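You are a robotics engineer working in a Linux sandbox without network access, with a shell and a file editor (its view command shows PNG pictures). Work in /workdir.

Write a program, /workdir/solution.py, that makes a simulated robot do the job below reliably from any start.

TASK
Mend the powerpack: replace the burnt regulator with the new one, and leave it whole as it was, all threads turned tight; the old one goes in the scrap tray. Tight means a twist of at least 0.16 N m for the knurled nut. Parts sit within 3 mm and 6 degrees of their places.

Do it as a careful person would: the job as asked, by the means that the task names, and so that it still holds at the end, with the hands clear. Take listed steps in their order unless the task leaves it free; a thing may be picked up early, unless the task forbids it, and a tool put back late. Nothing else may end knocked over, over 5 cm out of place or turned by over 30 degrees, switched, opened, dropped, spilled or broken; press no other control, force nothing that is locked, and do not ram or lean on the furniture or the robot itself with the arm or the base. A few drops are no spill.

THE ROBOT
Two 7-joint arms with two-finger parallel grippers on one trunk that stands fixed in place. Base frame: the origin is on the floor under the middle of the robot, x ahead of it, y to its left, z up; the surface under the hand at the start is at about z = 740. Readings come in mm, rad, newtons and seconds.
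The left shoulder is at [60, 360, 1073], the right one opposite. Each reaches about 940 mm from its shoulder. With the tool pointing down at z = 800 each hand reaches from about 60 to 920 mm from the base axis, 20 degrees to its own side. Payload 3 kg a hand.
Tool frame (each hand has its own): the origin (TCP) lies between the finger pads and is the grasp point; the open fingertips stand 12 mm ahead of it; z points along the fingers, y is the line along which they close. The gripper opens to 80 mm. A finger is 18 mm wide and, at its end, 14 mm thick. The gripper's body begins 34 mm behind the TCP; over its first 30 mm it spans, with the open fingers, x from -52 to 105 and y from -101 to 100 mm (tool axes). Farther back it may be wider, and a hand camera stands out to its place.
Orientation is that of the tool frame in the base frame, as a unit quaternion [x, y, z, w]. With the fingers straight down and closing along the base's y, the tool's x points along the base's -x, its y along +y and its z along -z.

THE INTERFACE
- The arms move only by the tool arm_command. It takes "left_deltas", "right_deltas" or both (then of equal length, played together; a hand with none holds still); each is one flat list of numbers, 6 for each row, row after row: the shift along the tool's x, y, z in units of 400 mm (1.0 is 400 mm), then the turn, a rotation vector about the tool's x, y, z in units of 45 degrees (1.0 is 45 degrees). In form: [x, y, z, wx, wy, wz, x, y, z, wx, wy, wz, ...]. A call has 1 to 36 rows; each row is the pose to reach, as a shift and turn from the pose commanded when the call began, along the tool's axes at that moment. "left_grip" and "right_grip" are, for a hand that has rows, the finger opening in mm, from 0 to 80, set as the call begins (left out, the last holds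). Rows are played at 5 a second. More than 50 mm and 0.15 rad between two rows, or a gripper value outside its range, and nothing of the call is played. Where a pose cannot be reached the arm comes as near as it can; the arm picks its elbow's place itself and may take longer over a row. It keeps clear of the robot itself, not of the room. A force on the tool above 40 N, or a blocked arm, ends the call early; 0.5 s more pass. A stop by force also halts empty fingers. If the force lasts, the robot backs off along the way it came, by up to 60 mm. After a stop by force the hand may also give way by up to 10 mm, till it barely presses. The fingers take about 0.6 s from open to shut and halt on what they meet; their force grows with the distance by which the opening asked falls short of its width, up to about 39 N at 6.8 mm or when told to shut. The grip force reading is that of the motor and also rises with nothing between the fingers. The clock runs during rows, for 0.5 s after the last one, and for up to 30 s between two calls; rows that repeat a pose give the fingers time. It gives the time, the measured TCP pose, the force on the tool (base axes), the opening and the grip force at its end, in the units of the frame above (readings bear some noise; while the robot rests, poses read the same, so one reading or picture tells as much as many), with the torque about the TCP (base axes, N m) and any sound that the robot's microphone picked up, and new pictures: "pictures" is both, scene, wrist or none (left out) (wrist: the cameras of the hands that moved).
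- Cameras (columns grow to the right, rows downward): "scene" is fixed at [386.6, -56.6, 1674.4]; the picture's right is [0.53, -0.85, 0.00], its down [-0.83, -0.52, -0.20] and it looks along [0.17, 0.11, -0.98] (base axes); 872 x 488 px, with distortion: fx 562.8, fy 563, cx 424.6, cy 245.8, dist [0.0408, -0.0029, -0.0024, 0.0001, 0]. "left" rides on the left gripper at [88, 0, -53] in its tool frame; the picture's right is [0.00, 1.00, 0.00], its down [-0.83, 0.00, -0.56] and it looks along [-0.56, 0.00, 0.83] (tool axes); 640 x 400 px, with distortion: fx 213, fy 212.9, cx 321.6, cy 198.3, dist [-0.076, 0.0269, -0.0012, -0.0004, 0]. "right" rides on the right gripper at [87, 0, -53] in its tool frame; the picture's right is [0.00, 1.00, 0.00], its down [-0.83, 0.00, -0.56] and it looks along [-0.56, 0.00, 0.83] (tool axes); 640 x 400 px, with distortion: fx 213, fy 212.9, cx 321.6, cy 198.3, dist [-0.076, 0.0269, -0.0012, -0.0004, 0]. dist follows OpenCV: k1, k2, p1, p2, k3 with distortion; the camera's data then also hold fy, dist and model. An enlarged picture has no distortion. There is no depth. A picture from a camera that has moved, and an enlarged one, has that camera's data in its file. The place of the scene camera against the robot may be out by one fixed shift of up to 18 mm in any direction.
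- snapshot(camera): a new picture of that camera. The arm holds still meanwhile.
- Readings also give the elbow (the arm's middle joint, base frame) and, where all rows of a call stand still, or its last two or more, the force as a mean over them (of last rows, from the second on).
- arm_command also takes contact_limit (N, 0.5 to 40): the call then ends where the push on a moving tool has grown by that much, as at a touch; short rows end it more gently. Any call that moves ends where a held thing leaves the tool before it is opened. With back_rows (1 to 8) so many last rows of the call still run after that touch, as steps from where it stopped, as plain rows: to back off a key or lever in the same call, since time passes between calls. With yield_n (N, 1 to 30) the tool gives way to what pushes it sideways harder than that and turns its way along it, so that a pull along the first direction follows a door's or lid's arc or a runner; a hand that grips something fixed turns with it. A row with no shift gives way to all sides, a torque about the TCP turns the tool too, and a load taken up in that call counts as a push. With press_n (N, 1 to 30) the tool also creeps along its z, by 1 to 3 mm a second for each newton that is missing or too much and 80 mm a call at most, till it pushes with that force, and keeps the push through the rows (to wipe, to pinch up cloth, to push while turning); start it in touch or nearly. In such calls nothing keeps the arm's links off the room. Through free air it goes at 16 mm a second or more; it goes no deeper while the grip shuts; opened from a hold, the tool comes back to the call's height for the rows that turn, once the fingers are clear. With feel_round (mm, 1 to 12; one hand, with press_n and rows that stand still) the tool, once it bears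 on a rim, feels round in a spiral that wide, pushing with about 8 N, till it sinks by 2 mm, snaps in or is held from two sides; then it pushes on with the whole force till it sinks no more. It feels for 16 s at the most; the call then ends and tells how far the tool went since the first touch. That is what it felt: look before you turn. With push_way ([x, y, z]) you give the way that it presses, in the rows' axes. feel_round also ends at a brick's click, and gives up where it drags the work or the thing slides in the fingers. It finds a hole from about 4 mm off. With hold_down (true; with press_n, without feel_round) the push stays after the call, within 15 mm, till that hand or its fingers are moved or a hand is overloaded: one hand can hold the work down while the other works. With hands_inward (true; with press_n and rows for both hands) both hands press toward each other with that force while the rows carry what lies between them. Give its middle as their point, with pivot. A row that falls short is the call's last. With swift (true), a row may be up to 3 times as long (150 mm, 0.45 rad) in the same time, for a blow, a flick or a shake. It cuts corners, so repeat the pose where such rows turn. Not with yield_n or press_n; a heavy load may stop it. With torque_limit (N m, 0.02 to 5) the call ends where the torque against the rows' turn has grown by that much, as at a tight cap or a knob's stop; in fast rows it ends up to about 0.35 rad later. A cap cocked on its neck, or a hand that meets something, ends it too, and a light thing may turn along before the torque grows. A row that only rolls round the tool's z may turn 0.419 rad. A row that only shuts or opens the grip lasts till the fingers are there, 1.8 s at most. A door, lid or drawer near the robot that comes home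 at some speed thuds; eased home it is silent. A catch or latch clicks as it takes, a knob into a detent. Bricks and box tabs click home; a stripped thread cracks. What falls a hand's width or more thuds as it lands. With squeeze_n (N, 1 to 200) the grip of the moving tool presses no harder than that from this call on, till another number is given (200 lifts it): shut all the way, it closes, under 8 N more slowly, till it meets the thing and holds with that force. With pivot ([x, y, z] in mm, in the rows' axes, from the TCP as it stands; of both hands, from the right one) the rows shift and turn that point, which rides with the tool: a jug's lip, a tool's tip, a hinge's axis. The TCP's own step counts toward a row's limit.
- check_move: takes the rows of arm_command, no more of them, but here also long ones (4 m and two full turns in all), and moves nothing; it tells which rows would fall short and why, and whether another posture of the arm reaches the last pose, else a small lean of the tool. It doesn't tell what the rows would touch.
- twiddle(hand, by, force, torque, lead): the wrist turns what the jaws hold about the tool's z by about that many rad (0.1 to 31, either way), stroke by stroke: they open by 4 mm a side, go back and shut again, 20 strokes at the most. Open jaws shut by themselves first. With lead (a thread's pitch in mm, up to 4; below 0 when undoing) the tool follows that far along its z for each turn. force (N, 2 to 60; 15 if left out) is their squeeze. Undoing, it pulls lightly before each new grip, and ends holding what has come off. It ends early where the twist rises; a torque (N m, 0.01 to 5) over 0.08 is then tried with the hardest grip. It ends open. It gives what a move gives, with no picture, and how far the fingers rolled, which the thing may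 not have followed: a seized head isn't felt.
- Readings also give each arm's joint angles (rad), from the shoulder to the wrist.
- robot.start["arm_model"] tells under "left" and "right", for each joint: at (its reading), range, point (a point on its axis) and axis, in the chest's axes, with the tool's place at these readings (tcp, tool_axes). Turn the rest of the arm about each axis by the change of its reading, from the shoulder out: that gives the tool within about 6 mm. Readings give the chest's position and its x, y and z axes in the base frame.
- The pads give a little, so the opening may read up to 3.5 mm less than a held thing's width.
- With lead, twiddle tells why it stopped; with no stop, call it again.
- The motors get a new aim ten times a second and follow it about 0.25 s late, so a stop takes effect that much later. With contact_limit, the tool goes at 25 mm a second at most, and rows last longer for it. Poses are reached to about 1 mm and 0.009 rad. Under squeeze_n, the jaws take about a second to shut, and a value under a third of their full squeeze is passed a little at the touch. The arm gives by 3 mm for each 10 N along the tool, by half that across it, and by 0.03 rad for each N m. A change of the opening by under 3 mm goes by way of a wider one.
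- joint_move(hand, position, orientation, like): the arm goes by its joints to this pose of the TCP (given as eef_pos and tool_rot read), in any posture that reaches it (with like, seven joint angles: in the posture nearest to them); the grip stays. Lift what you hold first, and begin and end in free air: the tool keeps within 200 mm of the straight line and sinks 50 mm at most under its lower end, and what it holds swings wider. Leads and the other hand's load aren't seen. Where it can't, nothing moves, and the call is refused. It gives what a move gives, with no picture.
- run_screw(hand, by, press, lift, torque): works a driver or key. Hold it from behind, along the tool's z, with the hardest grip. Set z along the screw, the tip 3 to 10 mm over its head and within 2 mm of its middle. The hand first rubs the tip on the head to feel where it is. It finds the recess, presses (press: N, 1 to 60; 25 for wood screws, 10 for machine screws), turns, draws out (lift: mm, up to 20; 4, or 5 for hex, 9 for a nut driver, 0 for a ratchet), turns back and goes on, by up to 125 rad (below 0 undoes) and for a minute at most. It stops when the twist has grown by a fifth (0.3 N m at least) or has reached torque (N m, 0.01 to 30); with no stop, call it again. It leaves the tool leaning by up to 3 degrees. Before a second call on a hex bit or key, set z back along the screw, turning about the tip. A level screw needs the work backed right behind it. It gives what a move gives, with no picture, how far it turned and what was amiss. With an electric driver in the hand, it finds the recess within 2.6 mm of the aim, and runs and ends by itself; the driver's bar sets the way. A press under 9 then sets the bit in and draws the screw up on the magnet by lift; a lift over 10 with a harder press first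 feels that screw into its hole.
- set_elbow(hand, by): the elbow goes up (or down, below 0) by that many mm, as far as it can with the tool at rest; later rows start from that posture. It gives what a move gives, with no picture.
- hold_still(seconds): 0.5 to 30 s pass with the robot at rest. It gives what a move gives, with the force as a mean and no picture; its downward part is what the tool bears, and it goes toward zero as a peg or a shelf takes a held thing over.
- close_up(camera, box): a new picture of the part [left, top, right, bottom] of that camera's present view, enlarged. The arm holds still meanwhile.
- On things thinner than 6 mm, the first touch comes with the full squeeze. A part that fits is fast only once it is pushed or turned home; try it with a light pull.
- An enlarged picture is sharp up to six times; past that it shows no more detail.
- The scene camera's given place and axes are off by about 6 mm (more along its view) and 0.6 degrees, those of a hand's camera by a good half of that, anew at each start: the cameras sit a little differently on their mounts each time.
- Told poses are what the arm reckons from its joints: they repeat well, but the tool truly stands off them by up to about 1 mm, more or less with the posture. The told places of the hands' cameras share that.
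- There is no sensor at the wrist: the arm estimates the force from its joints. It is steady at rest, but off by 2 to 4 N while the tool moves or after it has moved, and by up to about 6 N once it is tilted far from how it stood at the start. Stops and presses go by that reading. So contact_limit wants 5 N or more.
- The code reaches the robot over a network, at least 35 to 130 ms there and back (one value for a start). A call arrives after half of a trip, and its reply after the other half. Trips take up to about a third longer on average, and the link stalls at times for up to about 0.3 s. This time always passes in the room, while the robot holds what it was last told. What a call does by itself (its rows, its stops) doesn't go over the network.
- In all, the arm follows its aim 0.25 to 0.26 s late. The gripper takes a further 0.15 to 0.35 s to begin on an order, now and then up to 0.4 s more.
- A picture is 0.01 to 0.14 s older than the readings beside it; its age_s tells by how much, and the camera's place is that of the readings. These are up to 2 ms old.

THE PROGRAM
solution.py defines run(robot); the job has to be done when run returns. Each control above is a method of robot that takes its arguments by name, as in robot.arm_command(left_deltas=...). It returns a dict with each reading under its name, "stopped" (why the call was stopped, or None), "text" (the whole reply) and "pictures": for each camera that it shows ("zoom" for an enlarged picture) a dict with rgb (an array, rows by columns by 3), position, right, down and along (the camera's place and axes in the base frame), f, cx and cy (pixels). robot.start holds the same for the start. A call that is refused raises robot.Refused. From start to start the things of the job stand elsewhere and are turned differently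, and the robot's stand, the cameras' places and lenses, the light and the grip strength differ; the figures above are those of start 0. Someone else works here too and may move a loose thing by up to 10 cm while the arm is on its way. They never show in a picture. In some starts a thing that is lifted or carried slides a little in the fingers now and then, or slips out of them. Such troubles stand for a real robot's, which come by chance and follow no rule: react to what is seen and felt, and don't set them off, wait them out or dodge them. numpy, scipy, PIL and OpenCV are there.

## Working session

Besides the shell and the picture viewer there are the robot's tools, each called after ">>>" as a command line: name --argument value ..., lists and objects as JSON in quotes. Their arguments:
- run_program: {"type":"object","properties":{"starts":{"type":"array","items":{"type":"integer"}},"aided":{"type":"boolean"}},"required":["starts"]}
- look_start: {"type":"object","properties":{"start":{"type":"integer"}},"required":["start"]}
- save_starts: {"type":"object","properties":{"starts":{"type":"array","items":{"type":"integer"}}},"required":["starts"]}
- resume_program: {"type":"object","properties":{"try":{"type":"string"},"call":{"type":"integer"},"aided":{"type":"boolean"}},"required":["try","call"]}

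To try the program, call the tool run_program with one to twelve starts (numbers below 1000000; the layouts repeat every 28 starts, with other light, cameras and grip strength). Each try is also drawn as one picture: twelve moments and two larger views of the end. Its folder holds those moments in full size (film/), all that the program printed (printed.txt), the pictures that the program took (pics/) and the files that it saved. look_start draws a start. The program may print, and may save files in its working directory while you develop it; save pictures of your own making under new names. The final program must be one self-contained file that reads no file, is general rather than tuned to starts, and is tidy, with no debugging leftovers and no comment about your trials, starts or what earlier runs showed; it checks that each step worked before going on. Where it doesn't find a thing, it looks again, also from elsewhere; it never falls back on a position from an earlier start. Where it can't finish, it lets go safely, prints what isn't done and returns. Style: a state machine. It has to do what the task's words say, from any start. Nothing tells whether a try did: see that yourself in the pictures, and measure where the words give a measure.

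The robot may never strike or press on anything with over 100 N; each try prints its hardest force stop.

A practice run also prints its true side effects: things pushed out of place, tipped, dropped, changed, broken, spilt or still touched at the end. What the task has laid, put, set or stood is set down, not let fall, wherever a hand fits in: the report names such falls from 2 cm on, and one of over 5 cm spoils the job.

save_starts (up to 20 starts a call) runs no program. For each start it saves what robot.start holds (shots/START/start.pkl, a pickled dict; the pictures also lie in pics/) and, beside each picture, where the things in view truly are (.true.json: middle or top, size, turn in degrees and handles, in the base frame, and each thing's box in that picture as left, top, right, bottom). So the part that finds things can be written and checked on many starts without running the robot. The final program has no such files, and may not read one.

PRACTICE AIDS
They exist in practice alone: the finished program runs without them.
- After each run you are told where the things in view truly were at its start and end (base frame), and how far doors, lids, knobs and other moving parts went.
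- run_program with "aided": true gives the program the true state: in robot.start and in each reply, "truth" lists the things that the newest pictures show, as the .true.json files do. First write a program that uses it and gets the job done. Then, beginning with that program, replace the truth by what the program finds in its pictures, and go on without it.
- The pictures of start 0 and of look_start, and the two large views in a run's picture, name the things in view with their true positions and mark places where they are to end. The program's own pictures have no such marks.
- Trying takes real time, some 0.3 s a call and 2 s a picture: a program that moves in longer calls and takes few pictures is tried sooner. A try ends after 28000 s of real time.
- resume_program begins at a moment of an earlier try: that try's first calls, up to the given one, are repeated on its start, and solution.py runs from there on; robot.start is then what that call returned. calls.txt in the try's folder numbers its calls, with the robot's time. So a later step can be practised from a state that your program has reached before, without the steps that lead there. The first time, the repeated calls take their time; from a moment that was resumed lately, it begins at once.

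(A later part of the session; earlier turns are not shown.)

```bash
cd /workdir && cat dev/hook.py && cat dev/sum.py
```

```text
# ================================================================ dev hook
import time as _time, pickle as _pickle, traceback as _tb
_log = None
_truth = {}
_now = dict(clock=0.0, n=0, job=None)
_NAMES = {"cover": "powerpack cover"}
def _say(*a):
    _log.write("%6.1f #%d " % (_now["clock"], _now["n"]) + " ".join(str(x) for x in a) + "\n"); _log.flush()
def _r(v, n=1): return "[" + " ".join("%.*f" % (n, x) for x in np.ravel(v)) + "]"
def _true(thing):
    t = _truth.get(_NAMES.get(thing.name, thing.name))
    if t is None or "centre" not in t: return None
    return flat_pose(*t["centre"][:2], t["foot_top_z"][0], t["yaw"] * DEG), t["tilt"]
def _err(thing, pose):
    t = _true(thing)
    if t is None or pose is None: return ""
    return "ERR %s yaw %.1f tilt %.1f/%s" % (_r(pose[:3, 3] - t[0][:3, 3]), 0 if thing.round else wrap(yaw_of(pose) - yaw_of(t[0])) / DEG, tilt_of(pose) / DEG, t[1])
class _Robot:
    def __init__(s, robot): s._r = robot; s.start = robot.start; s.Refused = robot.Refused
    def __getattr__(s, name):
        def call(**kw):
            try: r = getattr(s._r, name)(**kw)
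            except s.Refused as e:
                _say("REFUSED", name, e); raise
            _now["n"] += 1; _now["clock"] = r.get("clock", _now["clock"])
            t = r.get("truth")
            if t is not None:
                for x in (t["things"] if isinstance(t, dict) else t):
                    o = _truth.get(x["name"])
                    if o and "centre" in x and np.linalg.norm(np.subtract(o["centre"], x["centre"])) > 6 and "MAKE_ROOM" != _now.get("state") != "PUT_BACK" and not any(a.load and _NAMES.get(a.load.name, a.load.name) == x["name"] for a in _now["job"].arms):
                        _say("   TRUTH moved", x["name"], o["centre"], o["yaw"], "->", x["centre"], x["yaw"], x["tilt"])
                    _truth[x["name"]] = x
            if name in ("close_up", "snapshot"):
                _now["pic"] = list(r["pictures"].values())[0]
            elif name == "arm_command":
                h = "left" if "left_deltas" in kw else "right"
                q = Rotation.from_quat(r[h + "_tool_rot"]).as_matrix(); tab = _now["job"].scene.table
                extra = [x for x in r["text"].split("\n") if x and not x.startswith(("left", "right", "chest", "clock", "stopped", "truth"))]
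                _say(" ", h[0], len(kw[h + "_deltas"]) // 6, {k: v for k, v in kw.items() if "deltas" not in k}, _r(r[h + "_eef_pos"]), "yaw %.0f" % (math.atan2(q[1, 0], q[0, 0]) / DEG),
                     "F", _r(r[h + "_wrist_force"]), "Tz %.2f" % r[h + "_ft_torque"][2], "gap", r[h + "_finger_gap"], r[h + "_gripper_force"],
                     "ELBOW %.0f" % tab.to_wall(np.array(r[h + "_elbow"])) if tab and tab.to_wall(np.array(r[h + "_elbow"])) < 110 else "",
                     "STOP " + r["stopped"][:90] if r["stopped"] else "", str(extra)[:200] if extra else "")
            else: _say(" ", name, kw, r["text"][-200:])
            return r
        return call
def _wrap(cls, name, before=None, after=None):
    f = getattr(cls, name)
    def g(self, *a, **k):
        if before: before(self, *a, **k)
        r = f(self, *a, **k)
        if after: after(r, self, *a, **k)
        return r
    setattr(cls, name, g)
def _bf(r, self, *a, **k): _now["fit"] = r
_match = match
def match(*a, **k):
    _now["fit"] = _match(*a, **k); return _now["fit"]
_wrap(View, "best_fit", after=_bf)
def _keep(tag, **k):
    _pickle.dump(dict(pic=_now["pic"], truth=dict(_truth), **k), open("%s_%03d.pkl" % (tag, _now["n"]), "wb"))
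def _gl(r, self, arm, thing, pose, doubt, *a, **k):
    f = _now["fit"]
    _say("glance", thing.name, "share %.2f/%d" % (f.share, f.shown), "NONE" if r is None else "", "step", _r(f.pose[:3, 3] - pose[:3, 3]), "%.1f" % (wrap(yaw_of(f.pose) - yaw_of(pose)) / DEG), _err(thing, f.pose), "load" if arm.load else "",
         "REL " + _r(offset(self.scene.seat_of(thing), f.pose) * [1, 1, 1, 57, 57, 57], 2) if thing.seat and self.scene.base.pose is not None and np.linalg.norm(offset(self.scene.seat_of(thing), f.pose)[:3]) < 5 and thing is not self.scene.anchor() else "")
    if f.share < 0.62: _keep("gl", thing=thing.name, pose=pose, mount=arm.mount, gap=arm.gap, doubt=doubt)
_wrap(Crew, "glance", after=_gl)
_check = Crew.check_load
def _cl(self, arm):
    h = arm.held
    try: return _check(self, arm)
    finally:
        f = _now["fit"]; o = offset(inverse(h), inverse(arm.held))
        _say("load", arm.load.name, "share %.2f/%d" % (f.share, f.shown), "step", _r(arm.held[:3, 3] - h[:3, 3]), _r(o[3:] / DEG), _err(arm.load, arm.pose @ arm.held))
        if f.share < 0.62: _keep("ld", thing=arm.load.name, held=h, mount=arm.mount, gap=arm.gap)
Crew.check_load = _cl
_td = Crew.touch_down
def _td2(arm, goal, *a):
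    r = _td(arm, goal, *a); _say("lower", arm.load.name, "height %.1f" % r, "off", _r(offset(goal, arm.pose @ arm.held) * [1, 1, 1, 57, 57, 57])); return r
Crew.touch_down = staticmethod(_td2)
_wrap(Crew, "spot", after=lambda r, s, views, thing: _say("spot", thing.name, None if r is None else _r(r[:3, 3]), _err(thing, r)))
_wrap(Arm, "calibrate", after=lambda r, s: _say("calibrate", s.hand, r, "share %.2f" % _now["fit"].share, _r(offset(MOUNT, s.mount)[:3], 2)))
_wrap(Scene, "plan", after=lambda p, s, thing, *a: _say("plan", thing.name, p.grasp.arm.hand, "turn %.0f lean %.0f skew %.0f" % (yaw_of(p.grasp.hold) / DEG, tilt_of(p.grasp.hold) / DEG, p.grasp.skew / DEG), "cost %.0f" % p.cost, "RELAY" if p.relay else "", _r(p.goal[:3, 3], 0)))
_wrap(Scene, "roomier_place", after=lambda p, s, h: _say("roomier", None if p is None else _r(offset(h, p) * [1, 1, 1, 57, 57, 57], 0)))
for _s in State:
    if _s is not State.DONE: _wrap(Job, _s.name.lower(), before=lambda self, _s=_s: _now.update(state=_s.name) or _say("=====", _s.name, "turns %.2f" % self.scene.undone, "real %.0f" % (_time.time() - _now["t0"])))
_wrap(Job, "__init__", after=lambda r, self, robot: _now.update(job=self))
_Setback_init = Setback.__init__
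def _si(self, *a):
    _say("!!!!! SETBACK", *a); _Setback_init(self, *a)
Setback.__init__ = _si
_run = run
def run(robot):
    global _log
    _log = open("log.txt", "w"); _now["t0"] = _time.time()
    for x in (lambda t: t["things"] if isinstance(t, dict) else t)(robot.start.get("truth") or []): _truth[x["name"]] = x
    try: _run(_Robot(robot))
    except Exception:
        _say(_tb.format_exc()); raise
    _say("END real %.0f" % (_time.time() - _now["t0"]))
import sys,glob,re
for d in sys.argv[1:]:
    try: L=open(d+'/log.txt').read().split('\n')
    except FileNotFoundError: print(d,'no log'); continue
    print('###',d.split('/')[-1],L[-2][:60]); st=''; el=999; sh={}
    for l in L:
        if '=====' in l: st=l.split()[3]
        m=re.search(r'ELBOW (-?\d+)',l)
        if m: el=min(el,int(m.group(1)))
        show=False
        if any(k in l for k in('SETBACK','TRUTH','REFUSED','Traceback','Error')): show=True
        if 'roomier [' in l or 'RELAY' in l or ('calibrate' in l and 'True share 1.00' not in l and 'True share 0.9' not in l): show=True
        if 'STOP' in l and "'contact_limit': 6" not in l and 'torque grew' not in l: show=True
        m=re.search(r'lower (.*) height (-?[\d.]+)',l)
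        if m and abs(float(m.group(2)))>1.2 and not(m.group(1)=='knurled nut' and 5.3<float(m.group(2))<6.9): show=True
        m=re.search(r'(glance|load) .* share ([\d.]+)/(\d+)',l)
        if m and (float(m.group(2))<0.65 or int(m.group(3))<25): show=True
        m=re.search(r'(glance|load) .*ERR \[(\S+) (\S+) (\S+)\] yaw (\S+) tilt (\S+)/',l)
        if m and float(m.group(6))<1.5 and (max(abs(float(m.group(2))),abs(float(m.group(3))))>1.8 or abs(float(m.group(4)))>2.2 or abs(float(m.group(5)))>1.5): show=True
        m=re.search(r'load .* step \[(\S+) (\S+) (\S+)\] \[\S+ (\S+)',l)
        if m and 'glance' not in l and (abs(float(m.group(3)))>6 or abs(float(m.group(4)))>6): show=True
        if show: print('  ',st[:10],re.sub(r"'(left|right)_grip'","g",' '.join(l.split()[1:])).replace("'contact_limit'","cl").replace('stopped in row','row')[:210])
    if el<999: print('   elbow',el)
```

```bash
cd /workdir && awk '/SCRAP_OLD/{f=1} /FIT_NEW/{f=0} f' runs/020_start12/log.txt | cut -c1-230 | sed "s/'left_grip'/g/; s/'contact_limit'/cl/" | head -90
```

```text
 191.8 #139 ===== SCRAP_OLD turns 6.00 real 304
 191.8 #139 plan burnt regulator left turn 0 lean 0 skew 0 cost 2  [814 153 748]
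 194.5 #140   l 10 {g: 43.0} [666.0 -34.3 848.4] yaw -140 F [1.6 0.0 1.5] Tz -0.03 gap 42.7 0.1   
 194.5 #141 glance powerpack base share 0.89/122  step [0.2 -0.0 0.1] -0.0 ERR [-0.8 -0.0 -0.4] yaw -0.5 tilt 0.1/0  
 194.5 #142 glance burnt regulator share 0.75/75  step [0.1 0.6 -0.2] 0.0 ERR [-0.2 0.3 -0.2] yaw -0.5 tilt 0.0/0  REL [-0.41 -0.40 0.16 0.02 0.05 0.01]
 196.1 #143   l 4 {} [667.0 -34.2 801.1] yaw -140 F [0.4 0.6 0.0] Tz 0.04 gap 42.7 0.1   
 196.1 #144 glance burnt regulator share 0.75/75  step [0.1 0.2 -0.1] 0.1 ERR [-0.1 0.5 -0.3] yaw -0.4 tilt 0.1/0  REL [-0.65 -0.48 0.06 0.01 -0.02 0.10]
 198.0 #145   l 6 {cl: 8} [666.6 -34.2 778.8] yaw -140 F [-0.4 -0.8 0.7] Tz -0.05 gap 42.7 0.2   
 199.9 #146   l 1 {'squeeze_n': 25, g: 0.0} [666.6 -34.4 778.7] yaw -140 F [-0.2 -1.4 0.6] Tz -0.03 gap 33.3 20.6   
 202.1 #147   l 6 {cl: 12} [667.1 -34.5 806.4] yaw -140 F [1.8 0.7 -1.4] Tz -0.11 gap 13.8 0.1  STOP stopped in row 6 (left hand): the held thing left the tool; the commanded pose is now the  
 202.1 #147 !!!!! SETBACK the left arm stopped lifting the burnt regulator: stopped in row 6 (left hand): the held thing left the tool; the commanded pose is now the measured one
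 203.3 #148   l 1 {g: 23.0} [667.1 -34.5 806.4] yaw -140 F [1.6 0.4 -1.1] Tz -0.10 gap 23.0 0.1   
 204.7 #149   l 3 {cl: 10} [667.1 -33.7 828.3] yaw -140 F [1.4 -0.7 1.7] Tz -0.01 gap 23.0 0.2   
 205.7 #150   l 2 {} [667.2 -34.3 875.8] yaw -140 F [-0.1 0.2 -0.7] Tz -0.10 gap 23.0 0.0   
 205.7 #150 ===== SCRAP_OLD turns 6.00 real 320
 205.7 #152 glance burnt regulator share 0.25/75 NONE step [-2.3 1.5 0.9] 1.0 ERR [0.4 4.4 -20.1] yaw -1.5 tilt 3.4/0  
 205.7 #153 glance burnt regulator share 0.79/75  step [3.2 3.4 -0.2] 1.8 ERR [-0.5 -0.1 -0.2] yaw -0.6 tilt 0.1/0  REL [-0.62 -1.04 0.12 0.01 0.16 -0.10]
 205.7 #153 spot burnt regulator [666.5 -34.1 760.8] ERR [-0.5 -0.1 -0.2] yaw -0.6 tilt 0.1/0
 207.6 #154   l 1 {g: 43.0} [666.7 -34.2 848.2] yaw -140 F [0.1 0.2 1.7] Tz 0.03 gap 43.0 0.1   
 207.6 #155 glance burnt regulator share 0.76/75  step [-0.2 0.1 -0.1] -0.0 ERR [-0.7 0.0 -0.3] yaw -0.7 tilt 0.2/0  REL [-0.50 -1.25 0.06 -0.17 0.15 -0.13]
 207.6 #155 plan burnt regulator left turn 0 lean 0 skew 0 cost 2  [814 153 748]
 208.5 #156   l 1 {g: 43.0} [666.7 -34.2 848.5] yaw -140 F [0.0 0.1 1.9] Tz 0.02 gap 43.0 0.1   
 208.5 #157 glance powerpack base share 0.90/122  step [-0.3 0.5 -0.1] -0.2 ERR [-1.1 0.4 -0.5] yaw 0.3 tilt 0.1/0  
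 208.5 #158 glance burnt regulator share 0.79/75  step [-0.0 0.5 -0.2] 0.1 ERR [-0.8 -0.1 -0.2] yaw -0.6 tilt 0.0/0  REL [-0.28 -0.46 0.32 0.03 0.04 0.13]
 210.2 #159   l 4 {} [666.3 -34.1 801.2] yaw -140 F [-0.9 0.1 0.6] Tz -0.03 gap 43.0 0.1   
 210.2 #160 glance burnt regulator share 0.76/75  step [0.2 0.0 -0.1] 0.1 ERR [-0.6 -0.1 -0.3] yaw -0.5 tilt 0.1/0  REL [-0.47 -0.34 0.23 0.04 -0.04 0.24]
 212.0 #161   l 6 {cl: 8} [665.9 -33.9 778.8] yaw -140 F [0.9 0.0 1.6] Tz -0.02 gap 43.0 0.0   
 214.1 #162   l 1 {'squeeze_n': 25, g: 0.0} [666.1 -34.0 778.8] yaw -140 F [-0.5 -1.2 0.3] Tz 0.05 gap 33.3 21.1   
 215.9 #163   l 6 {cl: 12} [666.4 -34.8 807.1] yaw -140 F [-0.8 1.9 0.5] Tz -0.13 gap 33.3 21.0   
 217.9 #164   l 3 {} [666.2 -34.3 852.9] yaw -140 F [-1.1 0.9 1.4] Tz -0.08 gap 0.0 27.6  STOP stopped in row 3 (left hand): the held thing left the tool; the commanded pose is now the  
 217.9 #164 !!!!! SETBACK the left arm stopped lifting the burnt regulator: stopped in row 3 (left hand): the held thing left the tool; the commanded pose is now the measured one
 217.9 #164 ===== SCRAP_OLD turns 6.00 real 340
 217.9 #166 glance burnt regulator share 0.81/75  step [2.7 2.8 -0.2] 1.1 ERR [-1.0 0.4 -0.2] yaw -0.3 tilt 0.1/0  REL [0.19 -0.23 0.26 -0.07 0.01 -0.58]
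 217.9 #166 spot burnt regulator [666.0 -34.6 760.8] ERR [-1.0 0.4 -0.2] yaw -0.3 tilt 0.1/0
 219.8 #167   l 1 {g: 43.0} [665.8 -34.6 848.8] yaw -141 F [0.2 -1.3 2.7] Tz 0.02 gap 43.2 0.2   
 219.8 #168 glance burnt regulator share 0.79/75  step [0.1 -0.2 0.1] -0.1 ERR [-0.9 0.3 -0.2] yaw -0.4 tilt 0.1/0  REL [0.20 -0.04 0.31 0.15 0.07 -0.63]
 219.8 #168 plan burnt regulator left turn 0 lean 0 skew 0 cost 2  [814 153 748]
 220.7 #169   l 1 {g: 43.0} [665.8 -34.7 849.3] yaw -141 F [0.3 -0.7 3.4] Tz 0.09 gap 43.2 0.0   
 220.7 #170 glance powerpack base share 0.90/122  step [-0.3 -0.1 -0.0] -0.2 ERR [-0.4 0.3 -0.6] yaw 0.1 tilt 0.1/0  
 220.7 #171 glance burnt regulator share 0.81/75  step [-0.0 0.1 -0.2] -0.4 ERR [-1.1 0.4 -0.2] yaw -0.3 tilt 0.1/0  REL [-0.02 -0.07 0.33 0.02 0.02 -0.40]
 222.3 #172   l 4 {} [666.2 -34.3 800.6] yaw -141 F [0.0 -0.3 -0.9] Tz -0.02 gap 43.2 0.1   
 222.3 #173 glance burnt regulator share 0.81/75  step [0.3 0.2 -0.1] 0.1 ERR [-0.8 0.7 -0.2] yaw -0.3 tilt 0.1/0  REL [-0.38 -0.10 0.28 0.06 -0.05 -0.34]
 224.2 #174   l 6 {cl: 8} [666.3 -34.1 778.7] yaw -141 F [-2.6 0.4 1.5] Tz 0.01 gap 43.2 0.0   
 226.2 #175   l 1 {'squeeze_n': 25, g: 0.0} [666.3 -34.0 778.7] yaw -141 F [-2.8 0.9 1.6] Tz 0.04 gap 33.3 21.0   
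 227.9 #176   l 6 {cl: 12} [666.5 -34.1 806.6] yaw -141 F [-1.4 0.7 0.3] Tz -0.23 gap 33.3 21.3   
 230.1 #177   l 3 {} [665.8 -34.2 852.9] yaw -141 F [-0.4 -0.5 1.5] Tz 0.06 gap 13.4 0.2  STOP stopped in row 3 (left hand): the held thing left the tool; the commanded pose is now the  
 230.1 #177 !!!!! SETBACK the left arm stopped lifting the burnt regulator: stopped in row 3 (left hand): the held thing left the tool; the commanded pose is now the measured one
 230.1 #177 ===== SCRAP_OLD turns 6.00 real 357
 230.1 #179 glance burnt regulator share 0.37/67 NONE step [-3.0 2.0 2.6] -12.7 ERR [-3.8 3.0 2.6] yaw -12.7 tilt 3.7/18  
 230.1 #180 glance burnt regulator share 0.20/66 NONE step [-7.3 -3.7 -1.7] -8.1 ERR [-101.4 73.6 -1.7] yaw 29.5 tilt 4.8/18  
 230.1 #181 glance burnt regulator share 0.40/67 NONE step [1.0 -0.5 1.0] 5.6 ERR [-1.9 -18.6 22.0] yaw -1.9 tilt 4.2/18  
 230.1 #182 glance burnt regulator share 0.16/62 NONE step [-5.8 -4.8 -1.4] -3.8 ERR [-89.3 44.9 19.6] yaw 33.8 tilt 2.3/18  
 230.1 #183 glance burnt regulator share 0.19/63 NONE step [-1.0 -1.4 -2.7] 11.7 ERR [-71.8 10.2 42.3] yaw 71.7 tilt 0.5/18  
 230.1 #183 spot burnt regulator None 
 233.6 #184   l 9 {} [645.1 62.8 980.1] yaw 153 F [1.1 -0.9 0.9] Tz -0.14 gap 0.0 27.7   
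 233.6 #186 glance burnt regulator share 0.69/72  step [1.3 -1.9 0.7] 2.5 ERR [0.5 -0.9 0.7] yaw 2.5 tilt 7.8/18  
 233.6 #186 spot burnt regulator [611.5 56.1 740.7] ERR [0.5 -0.9 0.7] yaw 2.5 tilt 7.8/18
 237.2 #187   l 12 {g: 43.0} [611.1 58.8 848.8] yaw 63 F [-0.2 -1.0 2.8] Tz -0.06 gap 42.5 0.0   
 237.2 #188 glance burnt regulator share 0.95/75  step [-2.7 -0.7 7.5] -2.6 ERR [-2.2 -1.6 8.1] yaw -0.1 tilt 17.7/18  
 237.2 #188 plan burnt regulator left turn 0 lean 10 skew 0 cost 8  [808 147 744]
 242.3 #189   l 21 {g: 43.0} [611.7 59.8 849.0] yaw -135 F [1.2 -1.0 -0.2] Tz -0.08 gap 42.5 0.3   
 243.2 #190   l 2 {} [611.3 60.7 848.2] yaw -120 F [2.1 -1.2 -0.3] Tz -0.12 gap 42.5 0.1   
 243.2 #191 glance burnt regulator share 0.95/75  step [-0.1 -0.4 -0.4] -0.3 ERR [-2.3 -2.0 7.8] yaw -0.4 tilt 18.3/18  
 244.7 #192   l 4 {} [611.4 60.2 787.8] yaw -120 F [0.9 0.1 1.2] Tz 0.11 gap 42.5 0.1   
 244.7 #193 glance burnt regulator share 0.99/75  step [0.0 0.2 0.2] 0.1 ERR [-2.3 -1.7 7.9] yaw -0.3 tilt 18.3/18  
 246.6 #194   l 6 {cl: 8} [611.7 60.8 766.2] yaw -120 F [-0.6 -0.5 -0.1] Tz 0.02 gap 42.5 0.0   
 248.5 #195   l 1 {'squeeze_n': 25, g: 0.0} [611.8 60.1 766.0] yaw -121 F [0.3 -0.5 -0.9] Tz -0.05 gap 33.3 21.7   
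 250.2 #196   l 6 {cl: 12} [611.6 61.0 794.1] yaw -121 F [0.5 1.0 -0.3] Tz -0.05 gap 33.3 21.9   
 251.6 #197   l 4 {} [611.9 61.0 860.9] yaw -121 F [-0.3 -0.4 0.3] Tz 0.00 gap 33.3 21.7   
 251.6 #198 load burnt regulator share 1.00/61 step [-0.1 0.1 -0.2] [0.0 0.3 0.2] ERR [-2.3 -2.2 7.7] yaw -0.4 tilt 18.2/18
 255.5 #199   l 16 {} [807.9 146.2 853.5] yaw 135 F [0.2 -1.5 2.9] Tz -0.02 gap 33.2 20.2   
 255.5 #200 glance scrap tray share 0.73/44  step [2.1 1.1 -0.2] -0.1 ERR [-1.7 1.4 -0.2] yaw -0.1 tilt 0.2/0 load 
 256.4 #201   l 1 {} [809.7 147.4 854.4] yaw 135 F [-0.4 -1.3 0.9] Tz 0.05 gap 33.2 20.7   
 256.4 #202 load burnt regulator share 1.00/63 step [0.7 -0.0 4.9] [-0.0 -0.2 -0.2] ERR [-0.2 -0.5 -0.7] yaw -0.1 tilt 0.4/0
 260.7 #203   l 18 {cl: 8} [809.7 147.7 773.8] yaw 135 F [0.5 -1.0 2.0] Tz 0.13 gap 33.2 20.4   
 260.7 #204 load burnt regulator share 0.92/62 step [0.1 -0.0 -0.1] [-0.0 -0.0 -0.0] ERR [-0.2 -0.1 -0.2] yaw -0.1 tilt 0.4/0
 263.1 #205   l 8 {cl: 6} [809.8 147.1 767.9] yaw 135 F [0.5 -1.5 7.0] Tz 0.07 gap 33.2 20.4   
 263.1 #205 lower burnt regulator height 0.0 off [-0.6 0.1 0.0 -0.0 -0.0 -0.1]
 265.5 #206   l 1 {g: 42.0} [809.8 147.2 768.0] yaw 135 F [0.6 -1.4 2.2] Tz 0.08 gap 42.2 0.0   
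 267.0 #207   l 3 {cl: 10} [809.6 147.2 786.9] yaw 135 F [-1.0 0.0 0.6] Tz -0.09 gap 42.2 0.0   
 268.1 #208   l 3 {} [809.7 147.3 845.8] yaw 135 F [2.1 -0.3 -0.9] Tz 0.04 gap 42.2 0.0   
 268.1 #209 glance burnt regulator share 0.88/75  step [-0.1 -0.3 -0.2] -0.1 ERR [-0.5 0.4 -0.4] yaw -0.2 tilt 0.1/0  
 268.1 #210 glance scrap tray share 0.77/44  step [0.0 -0.0 0.4] 0.1 ERR [-1.7 1.4 0.2] yaw 0.0 tilt 0.1/0  
```

```bash
cd /workdir && awk '/FIT_NEW/{f=1} /FIT_SINK/{f=0} f' runs/020_start11/log.txt | cut -c1-330 | sed "s/'left_grip'/g/; s/'contact_limit'/cl/" | head -60
```

```text
 206.4 #160 ===== FIT_NEW turns 6.00 real 318
 206.4 #160 plan new regulator left turn -90 lean 10 skew 0 cost 32 RELAY [789 232 740]
 209.9 #161   l 24 {g: 61.0} [816.6 88.9 855.2] yaw 132 F [1.0 -0.9 0.3] Tz -0.01 gap 61.3 0.0   
 209.9 #161 !!!!! SETBACK the left arm stopped on its way: out of reach
 209.9 #161 ===== FIT_NEW turns 6.00 real 321
 209.9 #161 plan new regulator left turn -90 lean 10 skew 0 cost 32 RELAY [789 232 740]
 210.8 #162   l 15 {g: 61.0} [814.1 87.7 855.1] yaw 129 F [1.3 -0.5 -0.4] Tz 0.10 gap 61.3 0.1   
 210.8 #162 !!!!! SETBACK the left arm stopped on its way: out of reach
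 210.8 #162 ===== FIT_NEW turns 6.00 real 322
 210.8 #162 plan new regulator left turn -90 lean 10 skew 0 cost 32 RELAY [789 232 740]
 211.6 #163   l 14 {g: 61.0} [811.0 87.2 853.7] yaw 126 F [1.4 0.1 0.2] Tz 0.06 gap 61.3 0.2   
 211.6 #163 !!!!! SETBACK the left arm stopped on its way: out of reach
 211.6 #163 ===== FIT_NEW turns 6.00 real 324
 211.6 #163 plan new regulator left turn -90 lean 10 skew 0 cost 32 RELAY [789 232 740]
 212.6 #164   l 14 {g: 61.0} [806.3 85.3 854.9] yaw 119 F [1.0 0.7 0.0] Tz -0.05 gap 61.3 0.0   
 212.6 #164 !!!!! SETBACK the left arm stopped on its way: out of reach
 212.6 #164 ===== FIT_NEW turns 6.00 real 325
 212.6 #164 plan new regulator left turn -90 lean 10 skew 0 cost 32 RELAY [789 232 740]
 213.7 #165   l 13 {g: 61.0} [803.0 83.7 854.2] yaw 113 F [1.5 -0.8 -1.8] Tz -0.09 gap 61.3 0.1   
 213.7 #165 !!!!! SETBACK the left arm stopped on its way: out of reach
 213.7 #165 ===== FIT_NEW turns 6.00 real 326
 213.7 #165 plan new regulator left turn -90 lean 10 skew 0 cost 32 RELAY [789 232 740]
 216.7 #166   l 12 {g: 61.0} [776.6 54.6 849.1] yaw 34 F [1.1 -1.4 -0.2] Tz 0.09 gap 61.3 0.0   
 216.7 #167 glance new regulator share 1.00/72  step [3.6 -0.1 -0.2] 0.2 ERR [0.5 0.1 -0.1] yaw -0.3 tilt 0.1/0  
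 218.3 #168   l 5 {} [781.1 55.6 781.3] yaw 35 F [1.4 -0.9 -1.0] Tz 0.04 gap 61.3 0.0   
 218.3 #169 glance new regulator share 1.00/72  step [-0.6 -0.1 -0.3] 0.1 ERR [-0.1 0.0 -0.4] yaw -0.2 tilt 0.1/0  
 220.2 #170   l 6 {cl: 8} [779.7 55.5 758.2] yaw 35 F [1.2 -1.6 0.0] Tz 0.24 gap 61.3 0.1   
 221.5 #171   l 1 {'squeeze_n': 25, g: 0.0} [779.7 55.5 758.3] yaw 35 F [0.7 -1.4 0.2] Tz 0.22 gap 51.4 24.7   
 222.5 #172   l 2 {cl: 12} [779.5 55.6 764.0] yaw 35 F [1.2 -0.5 -1.4] Tz 0.12 gap 51.4 24.9   
 224.3 #173   l 5 {} [779.7 55.1 854.6] yaw 35 F [-0.1 -1.7 -0.4] Tz 0.06 gap 7.0 0.1  STOP stopped in row 5 (left hand): the held thing left the tool; the commanded pose is now the  
 224.3 #173 !!!!! SETBACK the left arm stopped lifting the new regulator: stopped in row 5 (left hand): the held thing left the tool; the commanded pose is now the measured one
 224.3 #173 ===== FIT_NEW turns 6.00 real 337
 224.3 #175 glance new regulator share 1.00/72  step [0.1 0.5 0.0] 2.8 ERR [-0.5 -0.0 0.0] yaw -0.4 tilt 0.1/0  
 224.3 #175 spot new regulator [783.5 55.0 740.0] ERR [-0.5 -0.0 0.0] yaw -0.4 tilt 0.1/0
 229.8 #176   l 22 {g: 61.0} [782.8 55.0 849.4] yaw -168 F [0.7 -1.5 -0.5] Tz 0.11 gap 60.8 0.2   
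 231.4 #177   l 5 {} [783.3 54.2 848.8] yaw -132 F [0.3 -1.9 0.0] Tz 0.18 gap 60.8 0.2   
 231.4 #178 glance new regulator share 1.00/72  step [-0.7 -0.8 -0.4] -0.2 ERR [-1.2 -0.8 -0.4] yaw -0.6 tilt 0.1/0  
 231.4 #178 plan new regulator left turn 90 lean 10 skew 0 cost 34 RELAY [800 243 740]
 232.3 #179   l 1 {g: 61.0} [783.1 54.5 848.0] yaw -133 F [2.1 -1.4 -0.1] Tz 0.23 gap 60.8 0.0   
 232.3 #180 glance new regulator share 1.00/72  step [-0.3 -0.3 -0.2] 0.1 ERR [-1.4 -1.1 -0.2] yaw -0.5 tilt 0.0/0  
 234.0 #181   l 5 {} [782.7 53.6 781.7] yaw -133 F [0.0 -0.1 -0.5] Tz 0.20 gap 60.8 0.1   
 234.0 #182 glance new regulator share 1.00/72  step [0.6 0.7 -0.5] -0.0 ERR [-0.8 -0.4 -0.7] yaw -0.5 tilt 0.0/0  
 235.9 #183   l 6 {cl: 8} [782.3 54.7 758.1] yaw -133 F [-0.1 -0.4 0.5] Tz 0.23 gap 60.8 0.1   
 237.2 #184   l 1 {'squeeze_n': 25, g: 0.0} [782.7 55.3 758.3] yaw -133 F [0.6 -1.6 -0.3] Tz 0.17 gap 51.4 24.4   
 238.2 #185   l 2 {cl: 12} [783.0 54.9 764.0] yaw -133 F [1.1 -2.2 -1.7] Tz 0.05 gap 51.4 24.1   
 239.7 #186   l 5 {} [782.6 54.9 853.9] yaw -133 F [0.8 -0.6 -1.1] Tz 0.16 gap 51.4 24.3   
 239.7 #187 load new regulator share 1.00/62 step [-1.0 0.1 -0.9] [-0.3 -0.3 -0.0] ERR [-0.9 -0.4 -0.4] yaw 0.3 tilt 0.2/0
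 242.8 #188   l 12 {} [799.1 243.1 853.2] yaw 138 F [-0.1 -0.7 -0.6] Tz 0.14 gap 51.4 23.8   
 242.8 #189 load new regulator share 1.00/62 step [0.1 -0.0 0.0] [-0.1 0.0 -0.1] ERR [-0.1 -0.4 -0.1] yaw -0.3 tilt 0.0/0
 247.2 #190   l 19 {cl: 8} [799.3 243.7 764.5] yaw 138 F [-0.1 -1.6 -1.2] Tz -0.02 gap 51.4 24.3   
 247.2 #191 load new regulator share 0.95/62 step [-0.0 -0.0 0.0] [-0.0 0.0 -0.0] ERR [0.1 -0.8 0.2] yaw -0.3 tilt 0.1/0
 249.8 #192   l 8 {cl: 6} [800.4 243.7 758.4] yaw 137 F [1.5 -2.1 0.3] Tz 0.03 gap 51.4 24.3  STOP stopped in row 8 (left hand): the force on the tool changed by as much as was asked; the c 
 249.8 #192 lower new regulator height 0.1 off [0.5 -0.7 0.1 0.0 0.1 -0.3]
 251.0 #193   l 1 {g: 60.0} [800.4 243.7 758.4] yaw 137 F [1.0 -1.9 -0.1] Tz 0.02 gap 60.3 0.0   
 252.4 #194   l 3 {cl: 10} [800.0 243.5 779.6] yaw 137 F [0.8 -2.7 0.3] Tz -0.28 gap 60.3 0.0   
 253.5 #195   l 3 {} [799.4 243.6 848.9] yaw 137 F [0.5 -1.2 -1.8] Tz 0.04 gap 60.3 0.0   
 253.5 #196 glance new regulator share 1.00/72  step [0.1 0.3 -0.4] -0.2 ERR [-0.6 -0.5 -0.4] yaw 0.2 tilt 0.1/0  
 253.5 #196 plan new regulator left turn 180 lean 0 skew 0 cost 1  [611 -28 761]
 256.6 #197   l 12 {g: 43.0} [611.3 -27.8 848.2] yaw 53 F [1.0 0.4 -1.0] Tz 0.10 gap 42.9 0.1   
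 256.6 #198 glance powerpack base share 0.90/114  step [0.2 -0.1 -0.1] 0.1 ERR [-0.1 -0.0 -0.1] yaw 0.0 tilt 0.4/0  
```

```bash
cd /workdir && cat dev/src/10_geometry.py dev/src/20_edges.py dev/src/30_view.py; for d in runs/020_start*; do echo $d; grep REL $d/log.txt | sed 's/.*glance \(.*\) share.*REL/\1/' | awk '{k=$1" "$2; a[k]=a[k]" "$3","$4","$5} END{for(k in a) print "   ",k,a[k]}' | tr -d '['; done
```

```text
"""Mend the powerpack: swap its burnt regulator for the new one.

A state machine undoes the nut, lays cover and heat sink aside, moves the burnt
regulator to the scrap tray, seats the new one and builds the pack up again.
Every thing is found with the cameras right before it is handled, and every
step is checked before the next one begins.

Lengths are in mm, angles in rad, and a pose is a 4 x 4 matrix.
"""
import math
from dataclasses import dataclass, replace
from enum import Enum
from functools import cached_property, lru_cache
from itertools import product

import cv2
import numpy as np
from scipy.spatial.transform import Rotation

DEG = math.pi / 180
UP = np.array([0.0, 0.0, 1.0])
TABLE_Z = 740.0


class Setback(Exception):
    """A step did not work; its state is entered anew."""


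# ---------------------------------------------------------------- geometry

def make_pose(place=(0, 0, 0), turn=(0, 0, 0)):
    """The pose with this place and this rotation vector."""
    pose = np.eye(4)
    pose[:3, :3] = cv2.Rodrigues(np.array(turn, float))[0]
    pose[:3, 3] = place
    return pose


def flat_pose(x, y, z, yaw=0.0):
    return make_pose((x, y, z), (0, 0, yaw))


def tool_down(place, yaw):
    """A tool pose with the fingers straight down and its x along the heading yaw."""
    return flat_pose(*place, yaw) @ np.diag([1.0, -1.0, -1.0, 1.0])


def inverse(pose):
    back = np.eye(4)
    back[:3, :3] = pose[:3, :3].T
    back[:3, 3] = -pose[:3, :3].T @ pose[:3, 3]
    return back


def carry(pose, points):
    """Points given in the pose's frame, in the frame that the pose is given in."""
    return np.asarray(points, float) @ pose[:3, :3].T + pose[:3, 3]


def shifted(pose, by):
    moved = pose.copy()
    moved[:3, 3] += by
    return moved


def at_height(pose, z):
    return shifted(pose, UP * (z - pose[2, 3]))


def spun(pose, angle):
    """The pose turned about the vertical through its own origin."""
    turned = flat_pose(0, 0, 0, angle) @ pose
    turned[:3, 3] = pose[:3, 3]
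    return turned


def turn_of(pose):
    return Rotation.from_matrix(pose[:3, :3]).as_rotvec()


def offset(start, end):
    """Shift and rotation vector from one pose to another, in the first one's axes."""
    step = inverse(start) @ end
    return np.r_[step[:3, 3], turn_of(step)]


def yaw_of(pose):
    return math.atan2(pose[1, 0], pose[0, 0])


def tilt_of(pose):
    return math.acos(min(1.0, abs(pose[2, 2])))


def levelled(pose, z):
    return flat_pose(pose[0, 3], pose[1, 3], z, yaw_of(pose))


def wrap(angle):
    return (angle + math.pi) % (2 * math.pi) - math.pi


def apart(one, other):
    """The level distance between two poses."""
    return float(np.linalg.norm(one[:2, 3] - other[:2, 3]))


def heading(angle):
    return np.array([math.cos(angle), math.sin(angle), 0.0])


def box_points(xs, ys, zs):
    return np.stack(np.meshgrid(xs, ys, zs, indexing="ij"), -1).reshape(-1, 3).astype(float)


def level_grid(xs, ys):
    """Points at height zero, in rows along x and columns along y."""
    return box_points(xs, ys, [0]).reshape(len(xs), len(ys), 3)


def spaced(half, step):
    """Even steps from -half to half, none longer than step."""
    return np.linspace(-half, half, math.ceil(2 * half / step) + 1)


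# ---------------------------------------------------------------- edge models

# Weights on red, green and blue that tell the inside of an edge from its outside.
LIGHTER = np.array([1.0, 1.0, 1.0]) / 3
DARKER = -LIGHTER
REDDER = np.array([1.0, -1.0, 0.0])
GREENER = np.array([-0.5, 1.0, -0.5])
BLUER = np.array([-0.5, -0.5, 1.0])
MORE_RED = np.array([1.0, 0.0, 0.0])
MORE_BLUE = np.array([0.0, 0.0, 1.0])

# When an edge shows: always, or as the wall below or above it faces the camera or not.
ALWAYS, FACING, AVERTED = 0, 1, -1


@dataclass
class Edges:
    """Points on a thing's edges, each with its direction, outward side and contrast."""
    at: np.ndarray
    along: np.ndarray
    out: np.ndarray
    tint: np.ndarray
    shows: np.ndarray

    def __add__(self, other):
        return Edges(*(np.concatenate(pair) for pair in zip(vars(self).values(),
                                                            vars(other).values())))

    def moved(self, pose):
        turn = pose[:3, :3].T
        return Edges(carry(pose, self.at), self.along @ turn, self.out @ turn, self.tint, self.shows)


def edges_at(at, out, tint, shows=ALWAYS, along=None):
    at = np.array(at, float)
    out = np.broadcast_to(np.array(out, float), at.shape)
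    along = np.cross(UP, out) if along is None else np.broadcast_to(along, at.shape)
    return Edges(at, along, out, np.broadcast_to(tint, at.shape), np.full(len(at), shows))


def line(start, end, out, tint, count, shows=ALWAYS):
    way = np.subtract(end, start, dtype=float)
    return edges_at(np.linspace(start, end, count), out, tint, shows, way / np.linalg.norm(way))


def circle(x, y, z, radius, tint, count, shows=ALWAYS):
    out = np.array([heading(2 * math.pi * (k + 0.5) / count) for k in range(count)])
    return edges_at(out * radius + (x, y, z), out, tint, shows)


def rectangle(x, y, z, length, width, tint, counts, corner=1.0, shows=ALWAYS):
    """The four sides of a level rectangle, short of its corners."""
    a, b = length / 2, width / 2
    sides = []
    for side in (-1, 1):
        for along in np.linspace(corner - a, a - corner, counts[0] + 2)[1:-1]:
            sides.append(((x + along, y + side * b, z), (0, side, 0)))
        for across in np.linspace(corner - b, b - corner, counts[1] + 2)[1:-1]:
            sides.append(((x + side * a, y + across, z), (side, 0, 0)))
    return edges_at([at for at, _ in sides], [out for _, out in sides], tint, shows)


def joined(edges):
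    edges = list(edges)
    return sum(edges[1:], edges[0])


# ---------------------------------------------------------------- pictures

def camera_pose(picture):
    """The camera's told pose, with the picture's right, down and depth as its axes."""
    pose = np.eye(4)
    axes = np.column_stack([picture["right"], picture["down"], picture["along"]])
    pose[:3, :3] = Rotation.from_matrix(axes).as_matrix()
    pose[:3, 3] = picture["position"]
    return pose


def lookup(image, pixels):
    """The image's values at any array of pixel places."""
    flat = pixels.reshape(-1, 2).astype(np.float32)
    grid = np.pad(flat, ((0, -len(flat) % 512), (0, 0))).reshape(-1, 512, 2)
    values = cv2.remap(image, grid, None, cv2.INTER_LINEAR, borderMode=cv2.BORDER_REPLICATE)
    values = values.reshape((-1,) + image.shape[2:])[:len(flat)]
    return values.reshape(pixels.shape[:-1] + image.shape[2:])


class Lens:
    """Maps points in a camera's axes to its pixels."""

    def __init__(self, picture):
        self.focal = np.array([picture["f"], picture.get("fy", picture["f"])], float)
        self.centre = np.array([picture["cx"], picture["cy"]], float)
        self.dist = np.array(picture.get("dist", np.zeros(5)), float)
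        self.size = np.array(picture["rgb"].shape[1::-1])

    def pixels(self, points):
        """Points behind the camera or far to its side land outside the picture."""
        depth = np.maximum(points[..., 2], 1e-3)
        x, y = np.clip(points[..., 0] / depth, -3, 3), np.clip(points[..., 1] / depth, -3, 3)
        k1, k2, p1, p2, k3 = self.dist
        r2 = x * x + y * y
        gain = 1 + r2 * (k1 + r2 * (k2 + r2 * k3))
        bent = np.stack([x * gain + 2 * p1 * x * y + p2 * (r2 + 2 * x * x),
                         y * gain + 2 * p2 * x * y + p1 * (r2 + 2 * y * y)], -1)
        return np.where(points[..., 2:] > 5, bent * self.focal + self.centre, -1e3)


@dataclass
class Fit:
    """A pose that was matched to a picture."""
    pose: np.ndarray
    matched: int
    shown: int

    @property
    def share(self):
        return self.matched / max(self.shown, 1)


class View:
    """One picture with its camera's pose, and a mask of what the hand leaves in sight."""

    def __init__(self, picture, pose, tool=None):
        self.lens = Lens(picture)
        self.pose, self.tool = pose, tool
        self.rgb = cv2.GaussianBlur(picture["rgb"].astype(np.float32), (0, 0), 0.7)
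        self.open = np.zeros(self.rgb.shape[:2], np.uint8)
        self.open[2:-2, 2:-2] = 1

    def pixels(self, points):
        return self.lens.pixels(carry(inverse(self.pose), points))

    def in_sight(self, pixels):
        column, row = np.moveaxis(np.clip(pixels, 0, self.lens.size - 1).round().astype(int), -1, 0)
        return self.open[row, column] > 0

    def hide(self, points):
        """Mask the outline of a convex body."""
        outline = cv2.convexHull(self.pixels(points).round().astype(np.int32))
        cv2.fillConvexPoly(self.open, outline, 0)

    @cached_property
    def colours(self):
        """Each pixel's colour against the table's, which cancels the light and the camera's cast."""
        red, green, blue = np.moveaxis(np.log(self.rgb + 8), -1, 0)
        colours = np.dstack([red - green, blue - green, green])
        greenish = (red + blue - 2 * green < -0.27) & (red - green < -0.05) & (blue - green < 0.05)
        return colours - np.median(colours[greenish] if greenish.any() else colours.reshape(-1, 3), 0)

    def likeness(self, colour, points, unseen=0.0):
        """How far each point shows the colour, from 0 to 1."""
        pixels = self.pixels(points)
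        shows = lookup(cv2.inRange(self.colours, *colour), pixels) / np.float32(255)
        return np.where(self.in_sight(pixels), shows, np.float32(unseen))

    def find_edges(self, edges, pose, reach):
        """Seek each edge within reach (mm) of where the pose puts it.

        Gives the edges that should show, the picture's normal to each, its
        pixels per mm, the pixel where it was found, and whether it was.
        """
        at, along, out, _, _ = vars(edges.moved(pose)).values()
        towards = self.pose[:3, 3] - at
        distance = np.linalg.norm(towards, axis=1)
        facing = np.sum(out * towards, 1) / distance
        pixel = self.pixels(at)
        tangent = self.pixels(at + 0.2 * along) - pixel
        tangent /= np.linalg.norm(tangent, axis=1, keepdims=True) + 1e-9
        normal = tangent[:, ::-1] * (1, -1)
        scale = np.sum((self.pixels(at + 0.2 * out) - pixel) * normal, 1) / 0.2
        normal *= np.sign(scale)[:, None]
        shown = np.flatnonzero(self.in_sight(pixel) & (np.abs(scale) > 0.05)
                               & ((edges.shows == ALWAYS) | (edges.shows * facing > 0.05)))
        pixel, tangent, normal = pixel[shown], tangent[shown], normal[shown]
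        scale = np.abs(scale[shown])
        if not len(shown):
            return shown, normal, scale, pixel, np.zeros(0, bool)
        limit = np.maximum(reach * scale, 1.5)
        count = int(2 * limit.max()) + 4
        steps = np.arange(-count, count + 1) * 0.5
        probe = pixel[:, None] + steps[None, :, None] * normal[:, None]
        colours = sum(lookup(self.rgb, probe + side * tangent[:, None]) for side in (-1.2, 0, 1.2)) / 3
        profile = np.einsum("nsc,nc->ns", colours, edges.tint[shown])
        drop = (profile[:, :-4] - profile[:, 4:]) / (colours.mean((1, 2))[:, None] + 30)
        steps = steps[2:-2]
        middle = drop[:, 1:-1]
        peak = (middle >= drop[:, :-2]) & (middle > drop[:, 2:]) & (np.abs(steps[1:-1]) <= limit[:, None])
        nearness = 1 - 0.5 * (steps[1:-1] / limit[:, None]) ** 2
        best = np.argmax(np.where(peak, middle * nearness, -1), 1) + 1
        rows = np.arange(len(shown))
        before, top, after = (drop[rows, best + k] for k in (-1, 0, 1))
        fraction = np.clip(0.5 * (before - after) / np.minimum(before - 2 * top + after, -1e-6), -1, 1)
        found = pixel + (steps[best] + 0.5 * fraction)[:, None] * normal
        return shown, normal, scale, found, peak[rows, best - 1] & (top > 0.025)

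    def fit(self, edges, start, slack, reaches=(2.5, 2.0, 1.5, 1.0, 0.7, 0.5), prior=None):
        """Match edges to the picture; slack is how far each of the six freedoms may stray."""
        pose, prior = start, start if prior is None else prior
        nudges = np.array([0.05] * 3 + [0.001] * 3)
        nudged = [make_pose(step[:3], step[3:]) for step in np.diag(nudges)]
        for reach in reaches:
            shown, normal, scale, found, good = self.find_edges(edges, pose, reach)
            if good.sum() < 8:
                return Fit(pose, 0, len(shown))
            at, normal, scale, found = edges.at[shown[good]], normal[good], scale[good], found[good]
            here = self.pixels(carry(pose, at))
            miss = np.sum((found - here) * normal, 1)
            slope = np.column_stack([np.sum((self.pixels(carry(pose @ nudge, at)) - here) * normal, 1)
                                     for nudge in nudged]) / nudges
            noise = np.maximum(0.3 * reach * scale, 0.5)
            pull = 1 / np.square(slack)
            step = np.zeros(6)
            for _ in range(4):
                weight = 1 / noise ** 2 / (1 + ((miss - slope @ step) / noise) ** 2) ** 2
                step = np.linalg.solve(slope.T @ (slope * weight[:, None]) + np.diag(pull),
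                                       slope.T @ (miss * weight) + pull * offset(pose, prior))
            pose = pose @ make_pose(step[:3], step[3:])
        matched = np.abs(miss - slope @ step) < np.maximum(0.3 * scale, 0.7)
        return Fit(pose, int(matched.sum()), len(shown))

    def contrast(self, edges, poses, step):
        """For each pose, how well the picture's contrasts agree with the edges."""
        seen_from = np.array([inverse(self.pose) @ pose for pose in poses])
        towards = inverse(seen_from[len(poses) // 2])[:3, 3] - edges.at
        shown = (edges.shows == ALWAYS) | (edges.shows * np.sum(edges.out * towards, 1) > 0)
        colours, sight = [], True
        for side in (-step, step):
            points = (edges.at + side * edges.out)[shown]
            pixels = self.lens.pixels(points @ seen_from[:, :3, :3].transpose(0, 2, 1)
                                      + seen_from[:, None, :3, 3])
            colours.append(lookup(self.rgb, pixels))
            sight = sight & self.in_sight(pixels)
        inner, outer = colours
        drop = np.einsum("pnc,nc->pn", inner - outer, edges.tint[shown]) / ((inner + outer).mean(2) / 2 + 30)
        return np.sum(np.clip(drop, -0.15, 0.25) * sight, 1)

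    def best_fit(self, edges, expected, starts, slack, step=1.0):
        """The best match among fits from the expected pose and the most promising of many others."""
        order = np.argsort(-self.contrast(edges, starts, step))[:4]
        fits = [self.fit(edges, start, slack, prior=expected) for start in [expected, *(starts[k] for k in order)]]
        most = max(fit.matched for fit in fits)
        return next(fit for fit in fits if fit.matched >= 0.97 * most)
runs/020_start0
    knurled nut  -0.10,0.01,0.01 -0.24,-0.34,-0.01 -0.58,-0.68,0.08 -0.28,-0.90,-0.08
    new regulator  -0.31,-0.04,0.27
    cover 0.28  0.32,0.24,-0.03
    burnt regulator  -0.43,-0.16,0.63 -0.34,-0.01,0.41
    heat sink  -0.24,0.08,0.57 -0.15,-0.16,-0.02 0.07,-0.05,0.31
runs/020_start10
    knurled nut  0.30,-0.30,-0.01 0.62,-0.35,-0.11 0.68,-0.60,0.21 1.20,0.14,0.44
    cover -1.25  0.66,0.36,-0.03
    new regulator  -0.33,0.47,0.20
    burnt regulator  0.13,0.06,0.23 -0.16,0.15,0.10 0.55,0.03,0.25 0.53,0.03,0.27 0.68,0.02,0.22 0.74,-0.03,0.20
    heat sink  -0.35,0.44,-0.32 -0.02,0.51,-0.23 0.55,-0.31,0.09
runs/020_start11
    211.6 #163  plan,new,regulator
    knurled nut  0.09,0.20,0.13 0.83,0.43,-0.13 -0.30,-0.29,0.06 -0.64,0.32,-0.10
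    new regulator  -0.26,0.43,0.13
    231.4 #178  plan,new,regulator
    cover -0.46  0.65,0.05,0.18
    209.9 #161  plan,new,regulator
    206.4 #160  plan,new,regulator
    210.8 #162  plan,new,regulator
    burnt regulator  0.21,0.72,-0.03 0.50,0.86,-0.18
    213.7 #165  plan,new,regulator
    212.6 #164  plan,new,regulator
    heat sink  0.29,-0.02,-0.28 1.03,0.07,-0.11 -0.06,0.47,-0.22
runs/020_start12
    knurled nut  0.09,-0.14,-0.05 0.45,0.31,-0.12 -0.33,0.26,-0.00 -0.39,-0.05,-0.08
    new regulator  -0.04,0.70,0.10
    cover -0.37  0.28,0.15,-0.02
    burnt regulator  -0.41,-0.40,0.16 -0.65,-0.48,0.06 -0.62,-1.04,0.12 -0.50,-1.25,0.06 -0.28,-0.46,0.32 -0.47,-0.34,0.23 0.19,-0.23,0.26 0.20,-0.04,0.31 -0.02,-0.07,0.33 -0.38,-0.10,0.28
    heat sink  -0.47,-0.35,0.26 -0.69,-0.32,-0.15 0.03,0.00,-0.08
runs/020_start2
    knurled nut  1.48,0.56,0.01 0.85,0.68,0.13 0.55,0.09,0.18 0.21,0.02,0.57
    319.8 #254  plan,knurled,nut
    cover -1.22  0.22,0.67,0.15
    new regulator  -0.80,0.56,0.24
    burnt regulator  -1.13,-0.83,-0.45 -1.51,-0.42,0.23
    heat sink  -0.62,0.18,-0.12 -0.61,-0.26,-0.23 -1.06,0.46,-0.67
runs/020_start20
    knurled nut  -0.22,0.37,0.07 0.21,0.53,0.06 0.26,0.13,-0.03 0.30,0.43,-0.08 0.36,0.51,0.05 0.50,0.78,0.02 0.53,0.53,0.12 0.62,0.61,0.06 0.40,0.27,0.03 0.24,0.83,0.11
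    cover -0.07  -0.38,0.43,0.18
    new regulator  -0.34,0.38,0.24
    burnt regulator  -0.02,0.26,0.08 -0.17,0.26,0.10
    heat sink  -0.31,0.18,-0.04 -0.16,0.30,-0.06 -0.07,0.20,0.20
runs/020_start27
    knurled nut  1.36,-0.55,-0.12 0.66,1.42,-0.19 0.21,-0.29,-0.03 -0.23,0.17,-0.18 0.47,0.67,0.01 0.66,-0.01,-0.22 -0.02,-0.15,-0.24 0.19,0.40,-0.58
    cover -0.81  -0.27,0.06,0.06
    new regulator  0.14,-0.12,-0.41
    burnt regulator  -0.47,-0.32,0.09 -1.03,0.17,1.06
    heat sink  -0.19,-1.08,0.34 -0.08,-1.55,0.22 -0.70,-0.49,0.36
runs/020_start3
    knurled nut  0.17,0.33,0.12 0.49,0.98,0.29 -0.71,-0.94,0.10 -0.69,-0.57,0.47
    new regulator  0.04,-0.01,0.39
    burnt regulator  -0.62,0.04,0.15 -0.46,0.27,0.13
    heat sink  -0.49,-0.11,0.15 -0.60,-0.17,0.36 -0.21,0.05,0.41
    cover -0.13  0.13,0.21,0.03
runs/020_start4
    knurled nut  0.19,0.46,0.03 -0.08,0.20,0.11 0.37,-0.32,0.08 0.45,-0.14,0.13 -0.39,-0.10,0.14 -0.26,0.15,0.21 -0.16,-0.14,0.20 -0.17,-0.08,0.23 -0.41,-0.06,-0.00 -0.35,-0.08,-0.20
    new regulator  0.36,0.77,0.42
    240.7 #181  plan,new,regulator
    burnt regulator  -0.02,-0.18,0.17 -0.04,0.05,0.15
    cover 0.56  0.51,0.20,0.10
    heat sink  -0.41,0.23,0.12 -0.13,0.33,0.08 0.07,0.21,0.35
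runs/020_start5
    knurled nut  0.33,0.10,0.12 0.24,0.30,-0.01 0.44,-0.21,0.12 0.47,-0.14,-0.13
    new regulator  -0.50,-0.02,0.38
    burnt regulator  -1.20,0.48,0.71 -0.71,0.21,0.43
    heat sink  -0.62,-0.11,0.24 -0.84,0.01,-0.15 -0.58,0.34,0.06
    cover -0.98  0.13,0.10,0.01
runs/020_start6
    knurled nut  -0.27,0.19,0.12 -0.29,0.15,0.04 0.61,-0.11,0.15 0.90,0.16,0.13
    new regulator  -0.53,-0.25,0.83
    burnt regulator  0.88,0.12,1.04 0.56,-0.16,0.91
    328.2 #228  plan,knurled,nut
    heat sink  -0.12,0.33,0.02 0.18,0.56,-0.22 -0.81,-0.50,0.50
    cover -1.01  -0.08,0.30,-0.09
runs/020_start8
    knurled nut  -0.77,-0.27,0.12 -0.66,-0.54,-0.12 -0.42,0.43,0.08 -0.36,0.39,-0.01 0.67,-0.62,0.05 0.94,-0.50,-0.15 0.28,-0.67,0.02 0.12,-0.89,-0.07 0.30,-0.80,0.11 0.25,-1.06,-0.03
    new regulator  -0.11,0.21,0.12
    cover -0.85  0.44,0.23,0.09
    burnt regulator  0.08,-0.01,0.46 0.47,-0.26,0.35
    heat sink  -0.26,0.04,0.16 0.05,0.13,-0.07 -0.48,0.19,0.14
```

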